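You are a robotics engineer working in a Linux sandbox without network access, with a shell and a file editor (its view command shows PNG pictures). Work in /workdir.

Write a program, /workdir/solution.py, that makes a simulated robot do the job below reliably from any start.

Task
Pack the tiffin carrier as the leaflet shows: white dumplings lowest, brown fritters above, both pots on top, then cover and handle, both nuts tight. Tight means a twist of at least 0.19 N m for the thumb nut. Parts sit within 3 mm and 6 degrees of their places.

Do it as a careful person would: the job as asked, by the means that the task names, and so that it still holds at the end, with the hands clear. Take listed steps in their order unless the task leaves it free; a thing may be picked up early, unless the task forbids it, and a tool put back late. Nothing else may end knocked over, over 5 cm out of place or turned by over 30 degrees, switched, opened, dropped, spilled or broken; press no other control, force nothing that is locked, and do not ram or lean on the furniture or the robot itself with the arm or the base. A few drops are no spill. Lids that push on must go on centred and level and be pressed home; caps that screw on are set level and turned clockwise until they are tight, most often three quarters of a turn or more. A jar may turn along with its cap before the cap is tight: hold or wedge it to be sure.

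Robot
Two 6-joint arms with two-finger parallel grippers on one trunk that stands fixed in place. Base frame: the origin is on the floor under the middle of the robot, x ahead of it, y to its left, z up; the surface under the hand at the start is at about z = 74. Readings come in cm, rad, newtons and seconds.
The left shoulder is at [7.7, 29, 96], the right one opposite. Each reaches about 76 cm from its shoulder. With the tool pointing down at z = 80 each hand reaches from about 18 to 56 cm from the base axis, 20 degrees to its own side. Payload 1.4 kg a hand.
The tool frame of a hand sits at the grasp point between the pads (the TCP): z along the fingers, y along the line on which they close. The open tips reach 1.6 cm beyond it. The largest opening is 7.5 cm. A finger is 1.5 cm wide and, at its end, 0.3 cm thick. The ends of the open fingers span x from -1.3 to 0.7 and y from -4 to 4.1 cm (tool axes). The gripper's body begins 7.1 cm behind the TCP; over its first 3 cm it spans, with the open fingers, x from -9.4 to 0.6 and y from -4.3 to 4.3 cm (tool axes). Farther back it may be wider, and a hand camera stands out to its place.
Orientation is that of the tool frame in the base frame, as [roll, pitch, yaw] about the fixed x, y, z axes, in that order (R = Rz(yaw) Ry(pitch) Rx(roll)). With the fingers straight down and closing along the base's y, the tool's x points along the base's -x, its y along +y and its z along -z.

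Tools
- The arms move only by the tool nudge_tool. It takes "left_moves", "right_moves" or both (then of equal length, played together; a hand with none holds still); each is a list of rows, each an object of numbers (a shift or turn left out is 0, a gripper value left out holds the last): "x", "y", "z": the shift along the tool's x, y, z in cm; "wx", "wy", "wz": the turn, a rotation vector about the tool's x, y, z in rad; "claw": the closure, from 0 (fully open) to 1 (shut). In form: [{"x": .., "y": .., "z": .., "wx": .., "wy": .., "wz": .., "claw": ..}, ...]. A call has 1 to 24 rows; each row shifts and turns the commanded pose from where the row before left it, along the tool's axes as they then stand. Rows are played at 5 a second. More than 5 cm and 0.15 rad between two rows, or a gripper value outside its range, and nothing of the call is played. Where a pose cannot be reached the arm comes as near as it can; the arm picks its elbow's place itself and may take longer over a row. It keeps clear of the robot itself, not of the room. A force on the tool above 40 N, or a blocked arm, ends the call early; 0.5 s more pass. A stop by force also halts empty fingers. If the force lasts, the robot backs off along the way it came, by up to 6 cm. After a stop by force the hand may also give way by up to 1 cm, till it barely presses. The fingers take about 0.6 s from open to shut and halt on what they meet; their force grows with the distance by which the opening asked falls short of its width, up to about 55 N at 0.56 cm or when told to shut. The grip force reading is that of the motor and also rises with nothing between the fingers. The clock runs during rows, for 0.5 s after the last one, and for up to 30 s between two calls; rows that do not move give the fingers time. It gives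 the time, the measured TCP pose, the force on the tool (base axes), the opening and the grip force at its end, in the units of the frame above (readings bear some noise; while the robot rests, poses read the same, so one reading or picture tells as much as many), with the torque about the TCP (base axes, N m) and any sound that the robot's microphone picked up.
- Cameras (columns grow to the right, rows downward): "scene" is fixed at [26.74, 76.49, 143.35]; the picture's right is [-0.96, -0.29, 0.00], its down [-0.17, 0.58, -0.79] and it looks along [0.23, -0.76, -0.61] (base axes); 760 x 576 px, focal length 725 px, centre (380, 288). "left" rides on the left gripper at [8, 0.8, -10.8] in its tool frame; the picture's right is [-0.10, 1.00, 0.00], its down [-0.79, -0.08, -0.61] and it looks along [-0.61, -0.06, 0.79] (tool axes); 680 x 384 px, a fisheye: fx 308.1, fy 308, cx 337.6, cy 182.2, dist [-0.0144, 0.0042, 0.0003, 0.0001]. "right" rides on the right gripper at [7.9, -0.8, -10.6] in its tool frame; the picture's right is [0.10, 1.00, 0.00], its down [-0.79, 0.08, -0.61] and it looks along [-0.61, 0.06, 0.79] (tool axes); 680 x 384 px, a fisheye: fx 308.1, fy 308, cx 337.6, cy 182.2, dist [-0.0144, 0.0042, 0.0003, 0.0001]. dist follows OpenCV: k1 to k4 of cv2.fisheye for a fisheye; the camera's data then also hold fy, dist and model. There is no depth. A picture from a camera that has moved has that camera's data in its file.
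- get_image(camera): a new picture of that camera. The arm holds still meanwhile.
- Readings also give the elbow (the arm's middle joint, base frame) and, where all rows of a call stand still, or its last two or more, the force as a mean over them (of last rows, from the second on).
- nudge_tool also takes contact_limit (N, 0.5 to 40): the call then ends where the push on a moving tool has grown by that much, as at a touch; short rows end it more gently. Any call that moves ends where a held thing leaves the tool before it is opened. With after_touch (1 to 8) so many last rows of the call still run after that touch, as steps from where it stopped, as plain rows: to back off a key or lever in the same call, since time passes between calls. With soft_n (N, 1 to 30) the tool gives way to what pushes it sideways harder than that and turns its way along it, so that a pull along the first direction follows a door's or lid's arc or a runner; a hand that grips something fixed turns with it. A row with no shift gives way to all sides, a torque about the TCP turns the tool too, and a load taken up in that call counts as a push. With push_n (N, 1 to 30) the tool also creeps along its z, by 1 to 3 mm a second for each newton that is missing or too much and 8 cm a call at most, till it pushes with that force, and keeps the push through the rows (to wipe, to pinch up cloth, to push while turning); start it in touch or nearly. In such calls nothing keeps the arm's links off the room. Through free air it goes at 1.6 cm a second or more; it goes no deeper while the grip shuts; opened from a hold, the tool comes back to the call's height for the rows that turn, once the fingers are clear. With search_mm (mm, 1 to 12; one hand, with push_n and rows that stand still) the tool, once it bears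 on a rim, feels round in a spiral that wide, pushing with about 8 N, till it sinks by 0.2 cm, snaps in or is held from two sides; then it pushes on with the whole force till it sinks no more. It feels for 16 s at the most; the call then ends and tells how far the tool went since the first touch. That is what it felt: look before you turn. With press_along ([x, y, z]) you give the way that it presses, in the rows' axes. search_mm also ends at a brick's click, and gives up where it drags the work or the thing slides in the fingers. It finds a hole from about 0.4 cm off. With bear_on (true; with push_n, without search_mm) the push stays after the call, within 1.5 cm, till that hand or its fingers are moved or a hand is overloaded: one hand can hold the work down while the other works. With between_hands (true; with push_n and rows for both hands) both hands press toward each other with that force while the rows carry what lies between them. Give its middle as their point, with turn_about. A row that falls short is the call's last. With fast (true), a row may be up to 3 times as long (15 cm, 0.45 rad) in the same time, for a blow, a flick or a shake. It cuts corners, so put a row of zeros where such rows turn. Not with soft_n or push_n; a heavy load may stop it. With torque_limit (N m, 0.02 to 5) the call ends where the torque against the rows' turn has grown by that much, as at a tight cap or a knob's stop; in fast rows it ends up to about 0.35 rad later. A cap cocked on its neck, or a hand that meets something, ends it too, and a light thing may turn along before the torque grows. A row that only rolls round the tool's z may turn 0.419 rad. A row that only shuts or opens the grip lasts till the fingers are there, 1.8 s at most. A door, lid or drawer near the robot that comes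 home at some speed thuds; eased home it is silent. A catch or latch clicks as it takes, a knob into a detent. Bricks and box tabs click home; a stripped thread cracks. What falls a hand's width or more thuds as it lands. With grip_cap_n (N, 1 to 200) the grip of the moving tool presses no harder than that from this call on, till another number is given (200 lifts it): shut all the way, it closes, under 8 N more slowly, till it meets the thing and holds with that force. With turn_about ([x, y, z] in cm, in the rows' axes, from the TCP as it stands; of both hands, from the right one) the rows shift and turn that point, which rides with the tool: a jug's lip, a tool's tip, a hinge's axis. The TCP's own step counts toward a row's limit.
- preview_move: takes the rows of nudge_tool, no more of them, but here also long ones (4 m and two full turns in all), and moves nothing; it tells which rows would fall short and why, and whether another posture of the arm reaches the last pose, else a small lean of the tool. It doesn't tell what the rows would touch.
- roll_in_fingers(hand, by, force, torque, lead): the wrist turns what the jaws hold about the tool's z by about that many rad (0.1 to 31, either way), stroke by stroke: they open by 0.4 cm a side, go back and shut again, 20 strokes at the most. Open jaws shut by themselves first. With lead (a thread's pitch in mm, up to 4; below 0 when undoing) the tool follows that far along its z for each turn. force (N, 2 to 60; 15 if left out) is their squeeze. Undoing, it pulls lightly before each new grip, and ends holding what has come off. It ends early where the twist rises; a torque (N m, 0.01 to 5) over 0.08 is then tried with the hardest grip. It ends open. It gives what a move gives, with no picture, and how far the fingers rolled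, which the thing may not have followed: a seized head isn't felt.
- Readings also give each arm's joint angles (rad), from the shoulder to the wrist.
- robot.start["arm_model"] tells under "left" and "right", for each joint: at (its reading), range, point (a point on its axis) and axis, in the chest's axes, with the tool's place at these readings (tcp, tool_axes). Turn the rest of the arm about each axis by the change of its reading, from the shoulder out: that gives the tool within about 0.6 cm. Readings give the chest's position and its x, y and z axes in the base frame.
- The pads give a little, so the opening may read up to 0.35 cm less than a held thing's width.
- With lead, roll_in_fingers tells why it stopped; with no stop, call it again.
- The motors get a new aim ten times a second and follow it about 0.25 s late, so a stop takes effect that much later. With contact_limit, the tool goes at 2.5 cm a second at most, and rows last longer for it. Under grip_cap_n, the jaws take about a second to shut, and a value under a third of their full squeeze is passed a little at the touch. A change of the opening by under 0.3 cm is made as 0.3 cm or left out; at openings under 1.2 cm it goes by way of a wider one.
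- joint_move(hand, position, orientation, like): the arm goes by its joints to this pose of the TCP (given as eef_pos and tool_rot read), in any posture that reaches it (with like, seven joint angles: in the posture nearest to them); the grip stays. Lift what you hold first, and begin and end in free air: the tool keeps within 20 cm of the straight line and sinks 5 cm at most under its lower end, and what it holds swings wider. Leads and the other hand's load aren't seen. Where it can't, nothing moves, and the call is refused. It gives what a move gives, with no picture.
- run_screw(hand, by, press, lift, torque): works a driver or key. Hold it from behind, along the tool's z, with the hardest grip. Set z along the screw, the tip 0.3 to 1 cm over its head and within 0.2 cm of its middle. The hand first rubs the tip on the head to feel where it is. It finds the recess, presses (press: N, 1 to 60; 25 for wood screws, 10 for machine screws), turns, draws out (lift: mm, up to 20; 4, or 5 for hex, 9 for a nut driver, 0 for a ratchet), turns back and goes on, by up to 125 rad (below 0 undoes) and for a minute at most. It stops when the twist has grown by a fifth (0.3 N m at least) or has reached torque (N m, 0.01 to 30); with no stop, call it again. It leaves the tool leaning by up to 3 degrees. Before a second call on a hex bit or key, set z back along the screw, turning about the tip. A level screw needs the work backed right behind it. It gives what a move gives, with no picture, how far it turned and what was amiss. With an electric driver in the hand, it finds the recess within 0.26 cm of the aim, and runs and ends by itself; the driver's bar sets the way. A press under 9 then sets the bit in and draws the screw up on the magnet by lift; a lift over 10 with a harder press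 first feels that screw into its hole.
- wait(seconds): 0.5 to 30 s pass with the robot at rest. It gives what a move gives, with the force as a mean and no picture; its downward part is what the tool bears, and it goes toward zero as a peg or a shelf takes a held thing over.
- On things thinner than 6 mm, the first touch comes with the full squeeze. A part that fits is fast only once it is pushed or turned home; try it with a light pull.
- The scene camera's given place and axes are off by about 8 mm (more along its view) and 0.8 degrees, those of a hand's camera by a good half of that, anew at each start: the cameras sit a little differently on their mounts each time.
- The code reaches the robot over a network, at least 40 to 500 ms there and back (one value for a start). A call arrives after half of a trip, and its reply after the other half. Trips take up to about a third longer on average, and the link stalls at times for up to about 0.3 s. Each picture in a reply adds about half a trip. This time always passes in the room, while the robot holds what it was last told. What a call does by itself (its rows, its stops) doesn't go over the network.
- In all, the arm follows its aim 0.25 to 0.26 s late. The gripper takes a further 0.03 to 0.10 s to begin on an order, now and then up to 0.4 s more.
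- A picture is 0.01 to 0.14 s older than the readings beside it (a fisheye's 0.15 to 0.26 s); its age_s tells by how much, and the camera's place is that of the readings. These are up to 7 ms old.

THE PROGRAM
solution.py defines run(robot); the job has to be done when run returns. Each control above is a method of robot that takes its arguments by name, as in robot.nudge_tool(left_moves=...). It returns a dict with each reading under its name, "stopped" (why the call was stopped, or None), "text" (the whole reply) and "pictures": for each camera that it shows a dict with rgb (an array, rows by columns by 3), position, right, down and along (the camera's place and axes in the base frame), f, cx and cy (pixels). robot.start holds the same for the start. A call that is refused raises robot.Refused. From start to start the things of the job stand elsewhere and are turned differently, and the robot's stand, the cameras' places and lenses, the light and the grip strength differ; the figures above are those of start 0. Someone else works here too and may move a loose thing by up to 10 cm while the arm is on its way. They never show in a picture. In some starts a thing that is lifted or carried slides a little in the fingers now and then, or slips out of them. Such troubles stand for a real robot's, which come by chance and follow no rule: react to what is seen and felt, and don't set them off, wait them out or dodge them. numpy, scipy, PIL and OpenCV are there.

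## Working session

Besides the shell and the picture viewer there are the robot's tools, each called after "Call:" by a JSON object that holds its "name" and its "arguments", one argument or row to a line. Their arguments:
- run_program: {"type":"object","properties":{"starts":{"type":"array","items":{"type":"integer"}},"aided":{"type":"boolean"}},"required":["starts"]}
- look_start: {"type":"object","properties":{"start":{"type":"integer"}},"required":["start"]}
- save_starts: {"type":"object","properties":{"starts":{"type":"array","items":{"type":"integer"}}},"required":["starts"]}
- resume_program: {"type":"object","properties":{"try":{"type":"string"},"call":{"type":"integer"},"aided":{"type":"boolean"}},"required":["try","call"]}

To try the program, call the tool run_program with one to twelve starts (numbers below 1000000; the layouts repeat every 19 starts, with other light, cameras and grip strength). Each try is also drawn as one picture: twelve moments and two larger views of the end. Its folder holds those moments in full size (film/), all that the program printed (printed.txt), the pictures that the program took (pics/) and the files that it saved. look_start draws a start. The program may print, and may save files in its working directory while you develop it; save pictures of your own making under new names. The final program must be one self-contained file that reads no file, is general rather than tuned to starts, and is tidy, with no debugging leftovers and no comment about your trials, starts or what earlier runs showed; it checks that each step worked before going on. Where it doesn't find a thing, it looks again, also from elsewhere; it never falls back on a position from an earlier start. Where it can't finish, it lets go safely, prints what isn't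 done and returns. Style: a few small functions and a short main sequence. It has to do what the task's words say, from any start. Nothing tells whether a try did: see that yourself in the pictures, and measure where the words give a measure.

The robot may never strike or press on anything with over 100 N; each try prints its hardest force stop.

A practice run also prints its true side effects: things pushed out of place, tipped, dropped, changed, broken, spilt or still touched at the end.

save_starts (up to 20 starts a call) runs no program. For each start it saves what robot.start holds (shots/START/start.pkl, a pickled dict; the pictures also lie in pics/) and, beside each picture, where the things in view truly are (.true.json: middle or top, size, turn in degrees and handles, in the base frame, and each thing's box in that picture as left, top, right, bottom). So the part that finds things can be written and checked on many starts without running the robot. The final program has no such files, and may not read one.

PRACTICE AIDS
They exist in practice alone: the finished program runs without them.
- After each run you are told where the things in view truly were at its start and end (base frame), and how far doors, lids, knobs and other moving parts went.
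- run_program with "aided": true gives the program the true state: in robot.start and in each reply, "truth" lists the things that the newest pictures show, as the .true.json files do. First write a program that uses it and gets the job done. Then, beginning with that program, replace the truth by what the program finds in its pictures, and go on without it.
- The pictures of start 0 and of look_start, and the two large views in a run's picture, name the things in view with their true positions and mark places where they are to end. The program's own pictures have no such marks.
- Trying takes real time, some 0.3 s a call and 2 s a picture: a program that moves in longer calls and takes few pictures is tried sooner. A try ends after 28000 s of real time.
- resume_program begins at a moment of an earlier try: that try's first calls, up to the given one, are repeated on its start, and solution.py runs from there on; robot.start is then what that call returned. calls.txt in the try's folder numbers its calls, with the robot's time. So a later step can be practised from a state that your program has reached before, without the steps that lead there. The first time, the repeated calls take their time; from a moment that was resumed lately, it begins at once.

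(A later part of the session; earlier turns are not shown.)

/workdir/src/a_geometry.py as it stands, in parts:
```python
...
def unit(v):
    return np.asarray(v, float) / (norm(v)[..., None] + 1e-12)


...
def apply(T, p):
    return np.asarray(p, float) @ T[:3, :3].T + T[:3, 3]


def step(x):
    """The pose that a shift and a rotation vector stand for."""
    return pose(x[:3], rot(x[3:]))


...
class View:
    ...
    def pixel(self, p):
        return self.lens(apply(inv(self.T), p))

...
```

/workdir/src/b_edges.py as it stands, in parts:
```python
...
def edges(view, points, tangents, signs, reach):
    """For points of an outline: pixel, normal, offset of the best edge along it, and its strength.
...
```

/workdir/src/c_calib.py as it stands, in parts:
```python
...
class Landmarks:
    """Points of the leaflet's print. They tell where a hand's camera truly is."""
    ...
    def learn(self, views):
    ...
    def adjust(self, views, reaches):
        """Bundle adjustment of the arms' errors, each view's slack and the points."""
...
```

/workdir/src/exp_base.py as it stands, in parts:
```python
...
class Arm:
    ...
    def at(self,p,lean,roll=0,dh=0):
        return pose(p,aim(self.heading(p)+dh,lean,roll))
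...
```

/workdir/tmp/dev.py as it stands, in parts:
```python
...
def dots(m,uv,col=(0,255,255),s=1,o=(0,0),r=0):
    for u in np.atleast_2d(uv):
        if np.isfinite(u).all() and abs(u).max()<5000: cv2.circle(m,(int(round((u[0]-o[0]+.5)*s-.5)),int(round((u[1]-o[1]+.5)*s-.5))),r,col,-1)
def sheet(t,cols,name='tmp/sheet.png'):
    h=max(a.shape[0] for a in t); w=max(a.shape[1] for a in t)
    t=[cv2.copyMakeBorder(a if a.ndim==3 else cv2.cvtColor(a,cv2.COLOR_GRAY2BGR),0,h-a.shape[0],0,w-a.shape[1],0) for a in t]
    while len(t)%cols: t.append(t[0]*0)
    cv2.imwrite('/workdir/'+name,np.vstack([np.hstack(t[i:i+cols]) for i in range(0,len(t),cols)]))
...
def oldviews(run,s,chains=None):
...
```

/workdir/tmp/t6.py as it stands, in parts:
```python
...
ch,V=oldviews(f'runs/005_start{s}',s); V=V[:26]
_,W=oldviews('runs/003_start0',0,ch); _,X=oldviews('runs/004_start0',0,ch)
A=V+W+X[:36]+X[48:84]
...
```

View /workdir/tmp/sheet.png

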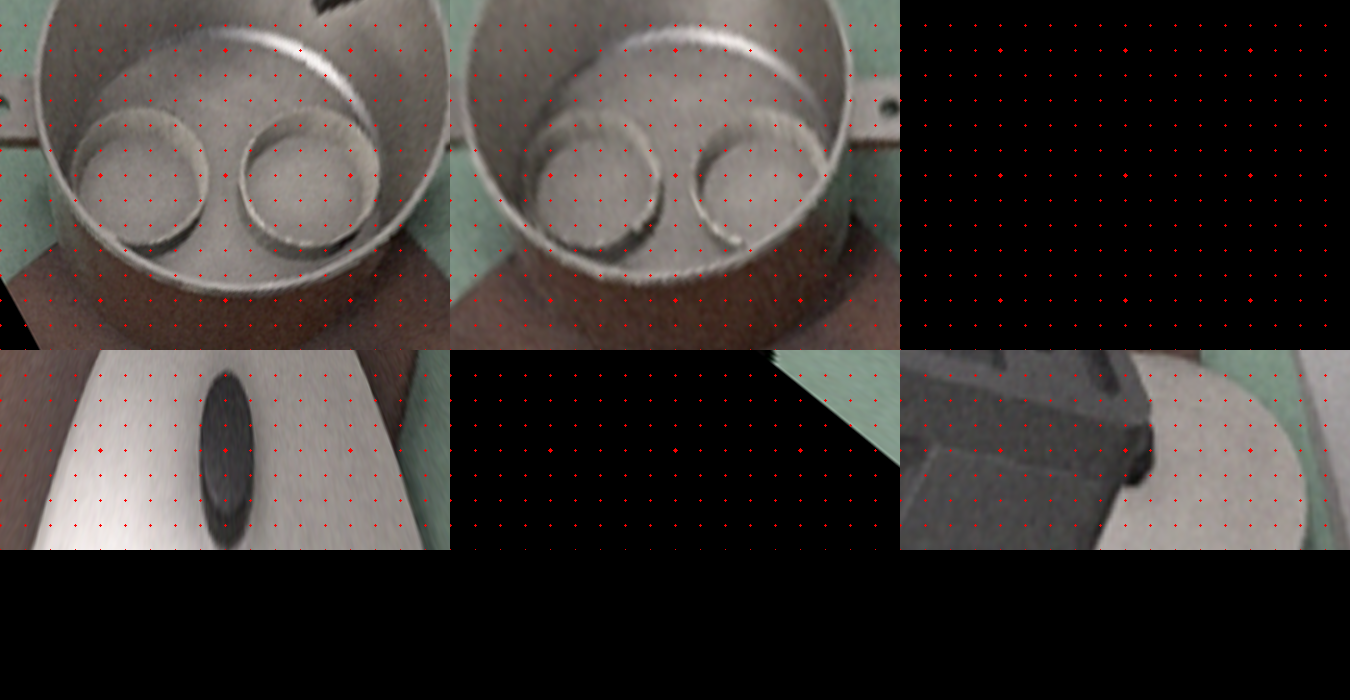

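```bash
cd /workdir; cat > tmp/t9.py <<'E'
exec(open('tmp/dev.py').read())
tiles=[]
for s in (0,3,1):
    ch,V=oldviews(f'runs/005_start{s}',s); V=V[:26]
    for side in ('right','left'):
        vs=[v for v in V if v.chain is ch[side]]
        g=np.mean([v.tones[...,0] for v in vs],0); v=vs[0]; v.T=v.chain.camera
        up=cv2.resize(g,None,fx=4,fy=4,interpolation=cv2.INTER_CUBIC)
        bg=np.median(g[120:200,300:380]); fg=np.median(g[200:230,235:245]); m=(up<(bg+fg)/2).astype(np.uint8); m[:440]=0; m[4*235:]=0; m[:,:600]=0; m[:,2100:]=0
        cs=sorted(cv2.findContours(m,0,1)[0],key=cv2.contourArea)[-2:]
        cs=sorted([(c[:,0]+.5)/4-.5 for c in cs],key=lambda c:c[:,0].mean())
        out=[]
        for c,sg in zip(cs,(-1,1)):
            d=v.ray(c); o=v.T[:3,3]
            pin=o+d*((sg*3.75-o[1])/d[:,1])[:,None]
            k=np.argmin(c[:,1]); out.append(np.r_[c[k],pin[k]])
            if s==0:
                img=np.zeros((500,600,3),np.uint8)
                po=o+d*((0.6-o[0])/d[:,0])[:,None]
                for p in pin: cv2.circle(img,(int(300+p[0]*50),int(150-p[2]*50)),0,(0,255,255))
                for p in po: cv2.circle(img,(int(400+(abs(p[1])-3.75)*50),int(150-p[2]*50)),0,(255,255,0))
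                for x in range(0,600,50):
                    for y in range(0,500,50): cv2.circle(img,(x,y),2 if (x in(300,400) or y==150) else 1,(0,0,255),-1)
                tiles.append(img)
        print(s,side,*out)
sheet(tiles,2)
E
python3 tmp/t9.py
```

```text
0 right [264.12 139.62  -0.16  -3.75   2.85] [416.62 152.38   0.62   3.75   1.54]
0 left [250.38 148.88   1.5   -3.75   0.33] [404.62 134.88  -0.84   3.75   4.44]
3 right [249.38 148.38   1.19  -3.75  -0.08] [421.88 161.62   0.95   3.75   0.38]
3 left [260.38 154.62   0.58  -3.75   1.34] [420.88 142.88   1.02   3.75   0.51]
1 right [260.38 143.12   0.25  -3.75   1.84] [422.62 157.88   1.02   3.75   0.48]
1 left [251.38 161.38   0.99  -3.75   0.2 ] [414.38 148.12   0.15   3.75   1.51]
```

View /workdir/tmp/sheet.png

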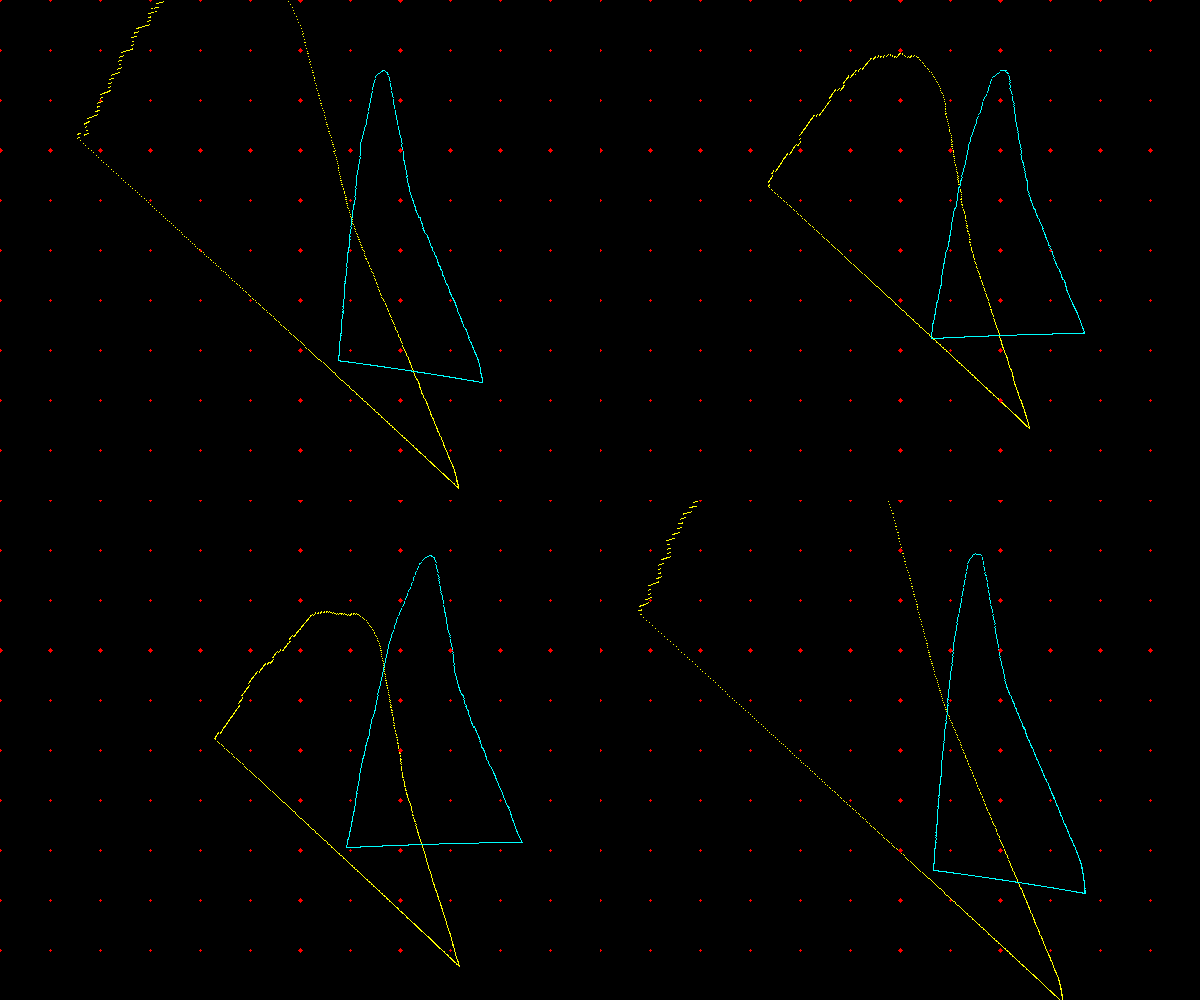

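```bash
cd /workdir; cat > tmp/t10.py <<'E'
exec(open('tmp/dev.py').read())
import copy
def seg(a,b,n=6,m=0.15):
    a,b=np.array(a,float),np.array(b,float); return a+(b-a)*np.linspace(m,1-m,n)[:,None],np.tile(unit(b-a),(n,1))
def cat(*c): return np.concatenate([x[0] for x in c]),np.concatenate([x[1] for x in c])
H=[]
for s in (0,3,1):
    ch,V=oldviews(f'runs/005_start{s}',s); V=V[:26]
    M=Landmarks(np.array([70.,-14,74])); M.learn(V); M.adjust(V,[50,30,20,10,5,3,2,1,1,.7,.7,.7])
    for side in ('right','left'):
        vs=[v for v in V if v.chain is ch[side]]; v=copy.copy(vs[0]); v.tones=np.mean([w.tones for w in vs],0); v.T=v.chain.camera@step(v.chain.errors[9:])
        g=v.tones[...,0]; bg=np.median(g[120:200,300:380]); fg=np.median(g[200:230,235:245]); m=(g<(bg+fg)/2); m[:110]=0; m[:,:200]=0; m[:,480:]=0
        tips=[]
        for a,b in((200,338),(338,480)):
            yy,xx=np.nonzero(m[:,a:b]); tips.append([xx[yy==yy.min()].mean()+a,yy.min()-.5])
        x=least_squares(lambda t:(v.pixel(np.array([[.6,-3.87,1.6],[.6,3.87,1.6]])+t)-tips).ravel(),np.zeros(3)).x
        H.append([[v],np.r_[x,0,0,0]])
        if s==0 and side=='left':
            _,W=oldviews('runs/003_start0',0,ch)
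            for w in W[-4:-2]: w.T=v.T; H[-1][0].append(w)
def shape(S,y):
    c=[]
    for sg in(1,-1):
        P=[(-5,y,S[4]),(S[3],y,1.6),(0.6,y,1.6),(0.6,y+S[0],1.6),(0.6,y+S[1],-0.9),(0.6,y+S[2],-3.4)]
        P=np.array(P)*[1,sg,1]
        for a,b,n,m in zip(P,P[1:],(14,3,1,8,8),(.1,.25,.5,.15,.15)):
            p,t=seg(a,b,n,m); c.append((p,t*sg))
    return cat(*c)
S=np.array([.25,.65,1.7,-.5,-4.5])
for r in (6,4,3,2,2):
    obs=[]
    for k,(vs,x) in enumerate(H):
        for v in vs:
            p,t=shape(S,v.opening/2); at,n,off,w=edges(v,apply(step(x),p),t,np.zeros(len(p)),r)
            obs.append((k,v,at+n*off[:,None],n,(w>2)&(at[:,1]<262)))
    def res(z):
        o=[]
        for k,v,u,n,ok in obs:
            x=z[5+7*k:12+7*k]; o.append((((v.pixel(apply(step(x[:6]),shape(z[:5],v.opening/2)[0]))-u)*n).sum(1)+x[6])[ok])
        return np.concatenate(o+[z[5:].reshape(-1,7)[:,3:].ravel()*np.tile([30,30,30,1],6)])
    o=least_squares(res,np.r_[S,np.concatenate([np.r_[x,0] for _,x in H])],loss='cauchy',f_scale=.5)
    S=o.x[:5]
    for k in range(6): H[k][1]=o.x[5+7*k:11+7*k]
print(S,np.median(abs(o.fun)))
for k in range(6): print(H[k][1][:3],np.degrees(H[k][1][3:]),o.x[11+7*k].round(2))
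t=[]
for k in (0,3):
    v=H[k][0][0]; m=cv2.resize(np.clip(v.tones[125:275,180:500,0]*4,0,255).astype(np.uint8),None,fx=4,fy=4,interpolation=cv2.INTER_CUBIC); m=cv2.cvtColor(m,8)
    dots(m,v.pixel(apply(step(H[k][1]),shape(S,3.745)[0])),(0,0,255),4,(180,125),1); t.append(m)
sheet(t,1)
E
python3 tmp/t10.py
```

```text
[ 0.26  0.7   1.74 -0.78 -4.93] 0.1368147759252393
[ 0.03  0.06 -0.3 ] [0.43 0.37 0.46] 0.16
[-0.02  0.02 -0.23] [-0.23  0.5  -0.29] -0.06
[ 0.07  0.04 -0.22] [ 0.25  0.49 -0.16] 0.2
[ 0.07  0.06 -0.11] [-0.17  0.51  0.1 ] 0.08
[ 2.23  0.76 -3.26] [-0.35 -0.07  0.18] 0.0
[-0.    0.05 -0.2 ] [-0.24  0.56 -0.16] 0.11
```

View /workdir/tmp/sheet.png

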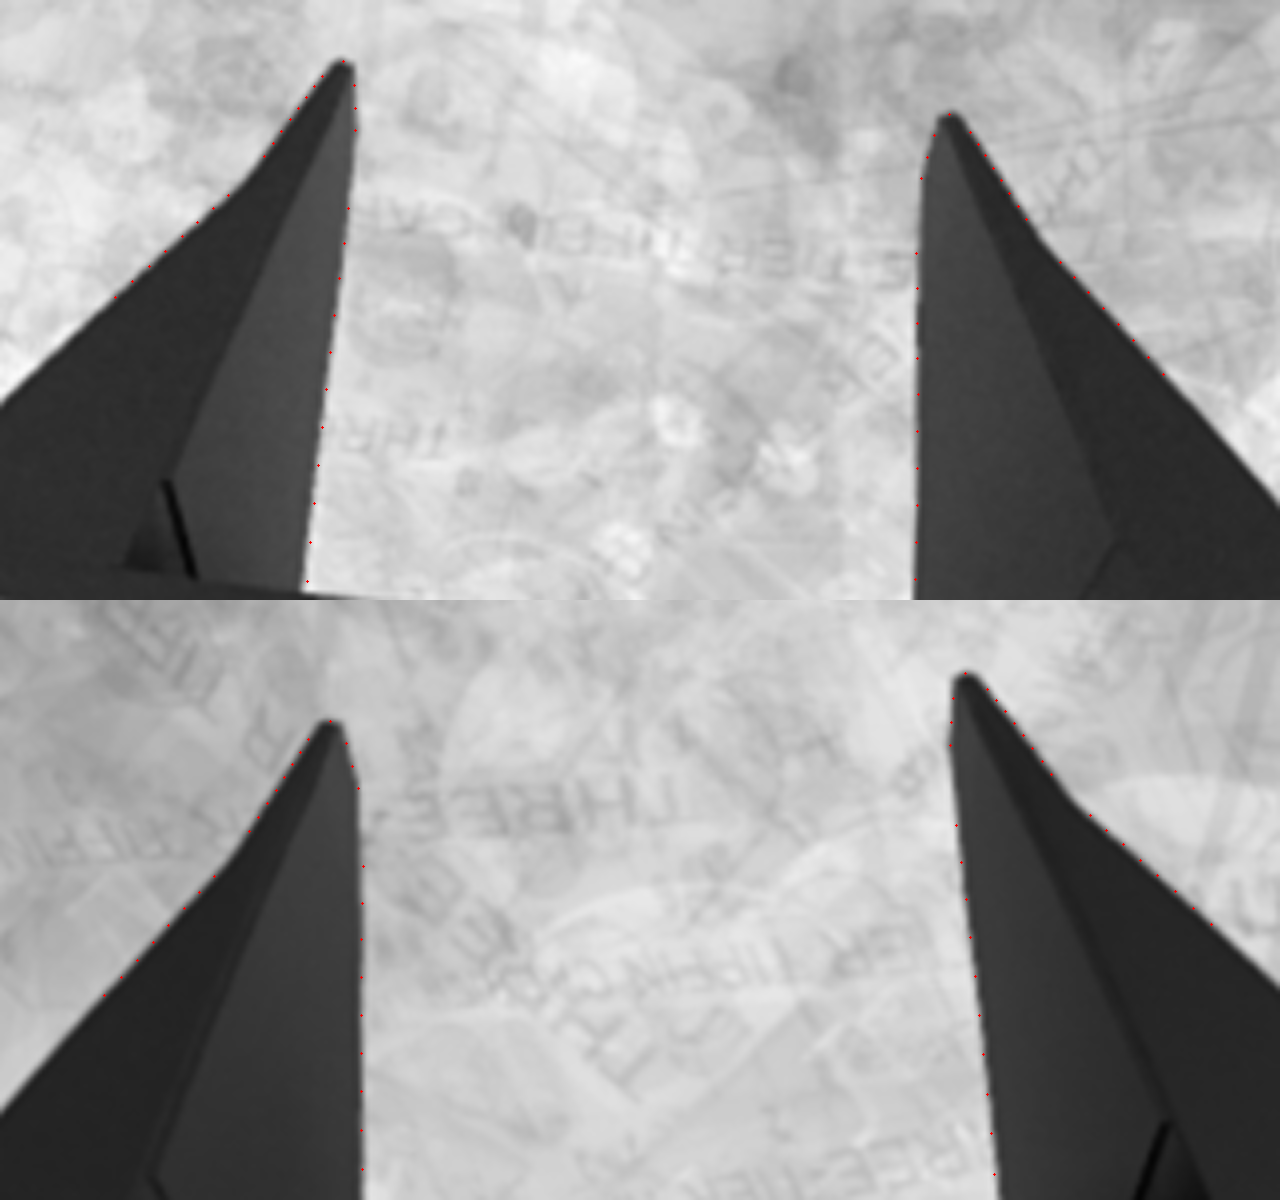

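```bash
cd /workdir; ls; ls src tmp runs; cat src/a_geometry.py
```

```text
pics
runs
shots
solution.py
src
start0
tmp
runs:
002_start0
003_start0
004_start0
004_start3
005_start0
005_start1
005_start3

src:
a_geometry.py
b_edges.py
c_calib.py
cam.py
e1.py
e2.py
e3.py
exp_base.py
kin.py

tmp:
ba.py
ba2.py
ba3.py
cal0.pkl
dev.py
leaf.png
meas.py
nuts.png
sc0.png
sc1.png
sc2.png
sc3.png
sc4.png
sheet.png
sheet.py
t1.py
t10.py
t2.py
t3.py
t4.py
t5.py
t6.py
t7.py
t8.py
t9.py
"""Packs the three-tier tiffin carrier. Lengths are in cm, in the robot's base frame."""
import cv2
import numpy as np
from scipy.spatial.transform import Rotation

UP = np.array([0.0, 0.0, 1.0])


# ---------------------------------------------------------------- geometry

def rot(v):
    return cv2.Rodrigues(np.asarray(v, float))[0]


def rotvec(R):
    return Rotation.from_matrix(R).as_rotvec()


def norm(v):
    return np.linalg.norm(v, axis=-1)


def unit(v):
    return np.asarray(v, float) / (norm(v)[..., None] + 1e-12)


def pose(p=(0, 0, 0), R=np.eye(3)):
    T = np.eye(4)
    T[:3, :3], T[:3, 3] = R, p
    return T


def inv(T):
    return pose(-T[:3, :3].T @ T[:3, 3], T[:3, :3].T)


def apply(T, p):
    return np.asarray(p, float) @ T[:3, :3].T + T[:3, 3]


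def step(x):
    """The pose that a shift and a rotation vector stand for."""
    return pose(x[:3], rot(x[3:]))


def twist(T):
    return np.r_[T[:3, 3], rotvec(T[:3, :3])]


def moved(T, shift):
    return pose(shift) @ T


def squared_up(M):
    u, _, vt = np.linalg.svd(M)
    return u @ vt


def yawed(degrees):
    return rot(UP * np.radians(degrees))


def toward(degrees):
    return yawed(degrees)[:, 0]


def bearing(v):
    return np.degrees(np.arctan2(v[1], v[0]))


def wrap(degrees, period=360):
    return (degrees + period / 2) % period - period / 2


def tilt(T):
    return np.degrees(np.arccos(np.clip(T[2, 2], -1, 1)))


def aim(heading, lean, roll=0.0):
    """Tool axes: the fingers lean from straight down toward a heading and are then rolled."""
    return yawed(heading) @ rot([0, -np.radians(lean), 0]) @ np.diag([-1.0, 1, -1]) @ yawed(roll)


class Chain:
    """An arm's kinematics, with the errors that lie between its motors and its hand."""

    JOINTS = [0, 1, 3, 4, 5, 6]
    FLEX = np.radians([0.04, 0.04, 0.04, 0.4, 0.4, 0.4])    # per N m
    PLAY = np.radians(0.1)

    def __init__(self, start, side):
        model = start["arm_model"][side]
        chest = pose(start["chest position"], squared_up(np.array(start["chest axes"]).T))
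        self.at = np.array(model["at"])[self.JOINTS]
        self.limits = np.array(model["range"])[self.JOINTS]
        self.points = apply(chest, np.array(model["point"])[self.JOINTS])
        self.axes = unit(np.array(model["axis"])[self.JOINTS] @ chest[:3, :3].T)
        self.home = chest @ pose(model["tcp"], squared_up(np.array(model["tool_axes"]).T))
        self.base = self.points[0]
        self.camera = inv(read_pose(start, side)) @ camera_pose(start["pictures"][side])
        self.errors = np.zeros(15)      # joint offsets, shift of the base, camera mount
        self.tip = np.zeros(3)          # where the true grasp point lies in the tool frame

    def links(self, q):
        """The tool's pose, and a point on each joint's axis and its direction."""
        R, t, points, axes = np.eye(3), np.zeros(3), [], []
        for p, a, angle in zip(self.points, self.axes, q - self.at):
            points.append(R @ p + t)
            axes.append(R @ a)
            R = R @ rot(a * angle)
            t = points[-1] - R @ p
        return pose(t, R) @ self.home, np.array(points), np.array(axes)

    def fk(self, q):
        return self.links(q)[0]

    def ik(self, T, q=None):
        """The motor angles at which the tool reads T, or None."""
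        if q is None:
            swing = np.radians(bearing(T[:3, 3] - self.base)) * self.axes[0][2]
            q = np.array([swing, 0.7, 1.2, 0.5, 1.57, 0.0])
        weight = np.array([1, 1, 1, 20, 20, 20.0])
        for _ in range(30):
            now, points, axes = self.links(q)
            miss = weight * np.r_[T[:3, 3] - now[:3, 3], rotvec(T[:3, :3] @ now[:3, :3].T)]
            if np.abs(miss).max() < 0.003:
                return q
            J = np.c_[np.cross(axes, now[:3, 3] - points), axes].T * weight[:, None]
            change = np.linalg.solve(J.T @ J + 0.05 * np.eye(6), J.T @ miss)
            q = np.clip(q + change / max(1, np.abs(change).max() / 0.5), *self.limits.T)
        return None

    def sag(self, q, load=None):
        """How far weight bends each joint; load is a mass and its place in the tool frame."""
        T, points, axes = self.links(q)
        masses = [(1.2, points[1:3].mean(0), 1), (1.0, points[2:4].mean(0), 2), (0.5, points[4], 3),
                  (0.9, apply(T, [-4, 0, -12]), 5)]
        if load:
            masses.append((load[0], apply(T, load[1]), 5))
        torque = sum(-0.0981 * m * np.cross(p - points, UP) * (np.arange(6) <= last)[:, None]
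                     for m, p, last in masses)
        torque = (torque * axes).sum(1)
        return self.FLEX * torque + self.PLAY * np.tanh(torque / 0.02)

    def flange(self, bent):
        return moved(self.fk(bent + self.errors[:6]), self.errors[6:9])

    def hand(self, bent):
        """The true pose of the grasp point at these link angles."""
        return self.flange(bent) @ pose(self.tip)

    def eye(self, bent):
        """The true pose of the hand's camera, and how it follows the joints and the errors."""
        T, points, axes = self.links(bent + self.errors[:6])
        T = T @ self.camera @ step(self.errors[9:])
        R = T[:3, :3]
        joints = np.c_[np.cross(axes, T[:3, 3] - points) @ R, axes @ R].T
        return moved(T, self.errors[6:9]), np.c_[joints, np.r_[R.T, np.zeros((3, 3))], np.eye(6)]

    def motors(self, T, load=None, near=None):
        """The motor angles that bring the true grasp point to T, or None."""
        q = self.ik(moved(T @ pose(-self.tip), -self.errors[6:9]),
                    None if near is None else near + self.errors[:6])
        if q is None:
            return None
        q = q - self.errors[:6]
        q = q - self.sag(q, load)
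        return q if np.all((q > self.limits[:, 0]) & (q < self.limits[:, 1])) else None


def read_pose(reply, side):
    return pose(reply[side + "_eef_pos"], Rotation.from_euler("xyz", reply[side + "_tool_rot"]).as_matrix())


def camera_pose(picture):
    return pose(picture["position"], squared_up(np.array([picture[k] for k in ("right", "down", "along")]).T))


class View:
    """A picture of a hand's fisheye camera, and where it was taken from."""

    def __init__(self, picture, chain, bent, opening):
        self.rgb, self.chain, self.bent, self.opening = picture["rgb"], chain, bent, opening
        self.f, self.centre, self.k = picture["f"], np.array([picture["cx"], picture["cy"]]), picture["dist"]
        self.slack = np.zeros(6)
        self.update()
        lab = cv2.cvtColor(cv2.GaussianBlur(self.rgb.astype(np.float32) / 255, (0, 0), 0.6), cv2.COLOR_RGB2Lab)
        self.tones = np.dstack([lab[..., 0], 1.5 * cv2.GaussianBlur(lab[..., 1:], (0, 0), 0.6)])

    def update(self):
        self.T, self.jacobian = self.chain.eye(self.bent + self.slack)
        self.hand = self.chain.hand(self.bent + self.slack)

    def bend(self, angle):
        k, s = self.k, angle * angle
        return angle * (1 + s * (k[0] + s * (k[1] + s * (k[2] + s * k[3]))))

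    def lens(self, p):
        r = np.hypot(p[..., 0], p[..., 1]) + 1e-9
        return self.centre + p[..., :2] * (self.f * self.bend(np.arctan2(r, p[..., 2])) / r)[..., None]

    def pixel(self, p):
        return self.lens(apply(inv(self.T), p))

    def ray(self, pixel):
        d = (np.asarray(pixel, float) - self.centre) / self.f
        r = norm(d) + 1e-9
        angle = r
        for _ in range(4):
            angle = angle + r - self.bend(angle)
        d = np.concatenate([d * (np.sin(angle) / r)[..., None], np.cos(angle)[..., None]], -1)
        return d @ self.T[:3, :3].T

    def on_level(self, pixel, z):
        d = self.ray(pixel)
        return self.T[:3, 3] + d * ((z - self.T[2, 3]) / d[..., 2])[..., None]

    def clear(self):
        """Mask of the pixels that show the room, not the hand."""
        mask = np.zeros(self.rgb.shape[:2], np.uint8)
        cv2.circle(mask, tuple(self.centre.round().astype(int)), int(1.07 * self.f), 1, -1)
        y = self.opening / 2
        solids = [[(0.7, s * (y - 0.1), 1.7), (0.7, s * (y + 0.4), 1.7), (-0.6, s * (y - 0.1), 1.7),
                   (0.7, s * (y + 2.3), -3.6), (0.7, s * (y + 2.3), -8), (-8, s * (y - 0.1), -8)] for s in (1, -1)]
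        solids.append([(x, y, z) for x in (0.7, -2) for y in (-4.6, 0, 4.6) for z in (-4.8, -12)])
        for solid in solids:
            corners = self.pixel(apply(self.hand, solid))
            cv2.fillConvexPoly(mask, cv2.convexHull(corners.round().astype(np.int32)), 0)
        return mask
```

```bash
cd /workdir; cat src/b_edges.py src/c_calib.py; cat tmp/dev.py
```

```text
# ---------------------------------------------------------------- fitting outlines to edges

def sample(image, pixel):
    flat = pixel.reshape(-1, pixel.shape[-2], 2).astype(np.float32)
    return cv2.remap(image, flat, None, cv2.INTER_LINEAR).reshape(pixel.shape[:-1] + image.shape[2:])


def edges(view, points, tangents, signs, reach):
    """For points of an outline: pixel, normal, offset of the best edge along it, and its strength.

    A sign of +1 asks for an edge that is brighter on the outline's left side, seen from the camera."""
    at = view.pixel(points)
    along = unit(view.pixel(points + 0.01 * tangents) - at)
    normal = np.c_[along[:, 1], -along[:, 0]]
    steps = np.arange(-reach - 1, reach + 1.01, 0.5)
    line = at[:, None] + steps[:, None] * normal[:, None]
    profile = sum(sample(view.tones, line + k * along[:, None]) for k in (-1, 0, 1)) / 3
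    slope = profile[:, 2:] - profile[:, :-2]
    power = np.where(signs[:, None] == 0, norm(slope), np.maximum(0, slope[..., 0] * signs[:, None]))
    middle, offsets = power[:, 1:-1], steps[2:-2]
    peaks = (middle >= power[:, :-2]) & (middle >= power[:, 2:])
    best = (peaks * np.sqrt(middle) * np.exp(-(offsets / reach) ** 2)).argmax(1)
    a, b, c = (power[np.arange(len(at)), best + k] for k in (0, 1, 2))
    offset = offsets[best] + 0.5 * np.clip((a - c) / (2 * (a - 2 * b + c) - 1e-6), -0.5, 0.5)
    return at, normal, offset, b * peaks[np.arange(len(at)), best]


# ---------------------------------------------------------------- calibration on the leaflet

class Landmarks:
    """Points of the leaflet's print. They tell where a hand's camera truly is."""

    SLACK = np.radians([0.06, 0.04, 0.04, 0.08, 0.12, 0.12])
    ERRORS = np.r_[np.radians([0.3, 0.5, 0.7, 3, 2, 3]), [1.2] * 3, [0.8] * 3, np.radians([0.6] * 3)]
    CELL = 0.12

    def __init__(self, foot):
        slope = np.array([0.5, 0, 0.866])
        self.sheet = pose(foot + [0, 34, 0] - 3 * slope, np.c_[[0, -1, 0], slope, np.cross([0, -1, 0], slope)])
        self.sift = cv2.SIFT_create(contrastThreshold=0.02)
        self.flat, self.looks, self.points = np.zeros((0, 2)), np.zeros((0, 128), np.float32), np.zeros((0, 3))
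        self.seen = []      # view, indices of points, pixels

    def features(self, view):
        """Places on the sheet, pixels and descriptors, from the picture as seen square on."""
        u, v = np.meshgrid(np.arange(0, 68, self.CELL), np.arange(0, 38, self.CELL))
        pixel = view.pixel(apply(self.sheet, np.stack([u, v, 0 * u], -1))).astype(np.float32)
        image = cv2.remap(cv2.cvtColor(view.rgb, cv2.COLOR_RGB2GRAY), pixel, None, cv2.INTER_CUBIC)
        clear = cv2.remap(view.clear(), pixel, None, cv2.INTER_NEAREST)
        keys = list({k.pt: k for k in self.sift.detect(image, cv2.erode(clear, np.ones((7, 7))))
                     if k.size < 14}.values())
        for k in keys:
            k.angle = 0
        keys, looks = self.sift.compute(image, keys)
        flat = (np.array([k.pt for k in keys]).reshape(-1, 2) - 0.25) * self.CELL
        return flat, view.pixel(apply(self.sheet, np.c_[flat, 0 * flat[:, 0]])), looks

    def distances(self, looks):
        squares = (looks ** 2).sum(1)[:, None] + (self.looks ** 2).sum(1) - 2 * looks @ self.looks.T
        return np.sqrt(np.maximum(squares, 0))

    def link(self, view, flat, pixel, looks):
        """Ties a view's features to those of the views before it."""
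        new = np.ones(len(flat), bool)
        if self.seen:
            far = self.distances(looks)
            best = far.argmin(1)
            rival = np.where(norm(self.flat[best][:, None] - self.flat) < 0.4, 1e4, far).min(1)
            good = np.flatnonzero((far.min(1) < np.minimum(230, 0.8 * rival))
                                  & (far.argmin(0)[best] == np.arange(len(flat))))
            H, kept = cv2.findHomography(flat[good], self.flat[best[good]], cv2.RANSAC, 0.25) \
                if len(good) >= 12 else (None, None)
            if H is None or kept.sum() < 12:
                return
            good = good[kept.ravel() > 0]
            self.seen.append((view, best[good], pixel[good]))
            flat, new[good] = cv2.perspectiveTransform(flat[None], H)[0], False
        if len(self.flat) < 2500:
            self.seen.append((view, len(self.flat) + np.arange(new.sum()), pixel[new]))
            self.flat, self.looks = np.r_[self.flat, flat[new]], np.r_[self.looks, looks[new]]

    def learn(self, views):
        found = [(v, *self.features(v)) for v in views]
        for view, flat, pixel, looks in sorted(found, key=lambda f: -len(f[1])):
            if len(flat) >= 20:
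                self.link(view, flat, pixel, looks)
        keep = np.bincount(np.concatenate([i for _, i, _ in self.seen])) >= 3
        self.seen = [(v, (np.cumsum(keep) - 1)[i[keep[i]]], p[keep[i]]) for v, i, p in self.seen]
        self.looks, self.flat = self.looks[keep], self.flat[keep]
        self.points = apply(self.sheet, np.c_[self.flat, 0 * self.flat[:, 0]])

    @staticmethod
    def misses(view, points, pixel, reach):
        """Weighted pixel errors, and how they follow the camera's pose and the points."""
        local = apply(inv(view.T), points)
        at = view.lens(local)
        D = np.stack([(view.lens(local + 1e-4 * e) - at) / 1e-4 for e in np.eye(3)], -1)
        weight = 1 / np.sqrt(1 + (norm(pixel - at) / reach) ** 2)[:, None] / 0.5
        D = D * weight[..., None]
        return (pixel - at) * weight, np.concatenate([-D, np.cross(D, local[:, None])], -1), D @ view.T[:3, :3].T

    def adjust(self, views, reaches):
        """Bundle adjustment of the arms' errors, each view's slack and the points."""
        chains = list({id(v.chain): v.chain for v in views}.values())
        first = 15 * len(chains)
        prior = np.r_[np.tile(self.ERRORS, len(chains)), np.tile(self.SLACK, len(views))] ** -2.0
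        for reach in reaches:
            x = np.concatenate([c.errors for c in chains] + [v.slack for v in views])
            A, a = np.diag(prior), -prior * x
            B = np.zeros((len(x), len(self.points), 3))
            C, c = np.tile(np.eye(3) * 1e-2, (len(self.points), 1, 1)), np.zeros((len(self.points), 3))
            for view, i, pixel in self.seen:
                miss, by_pose, by_point = self.misses(view, self.points[i], pixel, reach)
                J = by_pose @ np.c_[view.jacobian, view.jacobian[:, :6]]
                own = np.r_[15 * chains.index(view.chain) + np.arange(15),
                            first + 6 * views.index(view) + np.arange(6)]
                A[np.ix_(own, own)] += np.einsum("nij,nik->jk", J, J)
                a[own] += np.einsum("nij,ni->j", J, miss)
                B[np.ix_(own, i)] += np.einsum("nij,nik->jnk", J, by_point)
                C[i] += np.einsum("nij,nik->njk", by_point, by_point)
                c[i] += np.einsum("nij,ni->nj", by_point, miss)
            C = np.linalg.inv(C)
            BC = np.einsum("apk,pkl->apl", B, C).reshape(len(x), -1)
            change = np.linalg.solve(A - BC @ B.reshape(len(x), -1).T, a - BC @ c.ravel())
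            self.points += np.einsum("pkl,pl->pk", C, c - np.einsum("apk,a->pk", B, change))
            x += change
            for k, chain in enumerate(chains):
                chain.errors = x[15 * k:15 * k + 15]
            for k, view in enumerate(views):
                view.slack = x[first + 6 * k:first + 6 * k + 6]
                view.update()
import sys,pickle,json,glob,os,time
for _f in sorted(glob.glob('/workdir/src/[a-y]_*.py')): exec(compile(open(_f).read(),_f,'exec'))
from scipy.optimize import least_squares
np.set_printoptions(precision=2,suppress=True,linewidth=160)
def truth(s):
    T={}
    for c in ['scene','left','right']:
        for t in json.load(open(f'/workdir/shots/{s%19}/pics/000_{c}.true.json'))['things']:
            T[(t['name'],tuple(t['centre']))]=t
    return list(T.values())
def start(s): return pickle.load(open(f'/workdir/shots/{s}/start.pkl','rb'))
def circ(r,n=48,z=0):
    a=np.linspace(0,2*np.pi,n,endpoint=False); return np.c_[r*np.cos(a),r*np.sin(a),np.full(n,z)]
def dots(m,uv,col=(0,255,255),s=1,o=(0,0),r=0):
    for u in np.atleast_2d(uv):
        if np.isfinite(u).all() and abs(u).max()<5000: cv2.circle(m,(int(round((u[0]-o[0]+.5)*s-.5)),int(round((u[1]-o[1]+.5)*s-.5))),r,col,-1)
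def sheet(t,cols,name='tmp/sheet.png'):
    h=max(a.shape[0] for a in t); w=max(a.shape[1] for a in t)
    t=[cv2.copyMakeBorder(a if a.ndim==3 else cv2.cvtColor(a,cv2.COLOR_GRAY2BGR),0,h-a.shape[0],0,w-a.shape[1],0) for a in t]
    while len(t)%cols: t.append(t[0]*0)
    cv2.imwrite('/workdir/'+name,np.vstack([np.hstack(t[i:i+cols]) for i in range(0,len(t),cols)]))
def label(m,s): cv2.putText(m,str(s),(4,16),0,.55,(0,255,255),1); return m
def oldviews(run,s,chains=None):
    log=pickle.load(open(run+'/log.pkl','rb')); st=start(s)
    chains=chains or {k:Chain(st,k) for k in('left','right')}; V=[]; last={}
    for l in log:
        if l['cam']=='scene': continue
        c=chains[l['side']]; q=c.ik(l['T'],l['q']); q=l['q'] if q is None else q
        b=q+c.sag(q); b[0]-=np.clip(q[0]-last.get(l['side'],c.at[0]),-c.PLAY,c.PLAY); last[l['side']]=q[0]
        v=View(l['pic'],c,b,l['width']); v.log=l; V.append(v)
    return chains,V
def retone(v):
    lab = cv2.cvtColor(cv2.GaussianBlur(v.rgb.astype(np.float32) / 255, (0, 0), 0.6), cv2.COLOR_RGB2Lab)
    v.tones = np.dstack([lab[..., 0], 1.5 * cv2.GaussianBlur(lab[..., 1:], (0, 0), 0.6)]); return v
def ortho(v,T,w,h,res,grid=1.0,g=0.8):
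    a,b=np.meshgrid(np.arange(-w/2,w/2,res),np.arange(h/2,-h/2,-res))
    px=v.pixel(apply(T,np.stack([a,b,0*a],-1))).astype(np.float32)
    m=cv2.remap((255*(v.rgb[...,::-1]/255.)**g).astype(np.uint8),px,None,cv2.INTER_CUBIC)
    if grid:
      for x in np.arange(-int(w/2),w/2,grid):
        for y in np.arange(-int(h/2),h/2,grid): cv2.circle(m,(int(round((x+w/2)/res)),int(round((h/2-y)/res))),1 if (x%5 or y%5) else 2,(0,0,255),-1)
    return m
```

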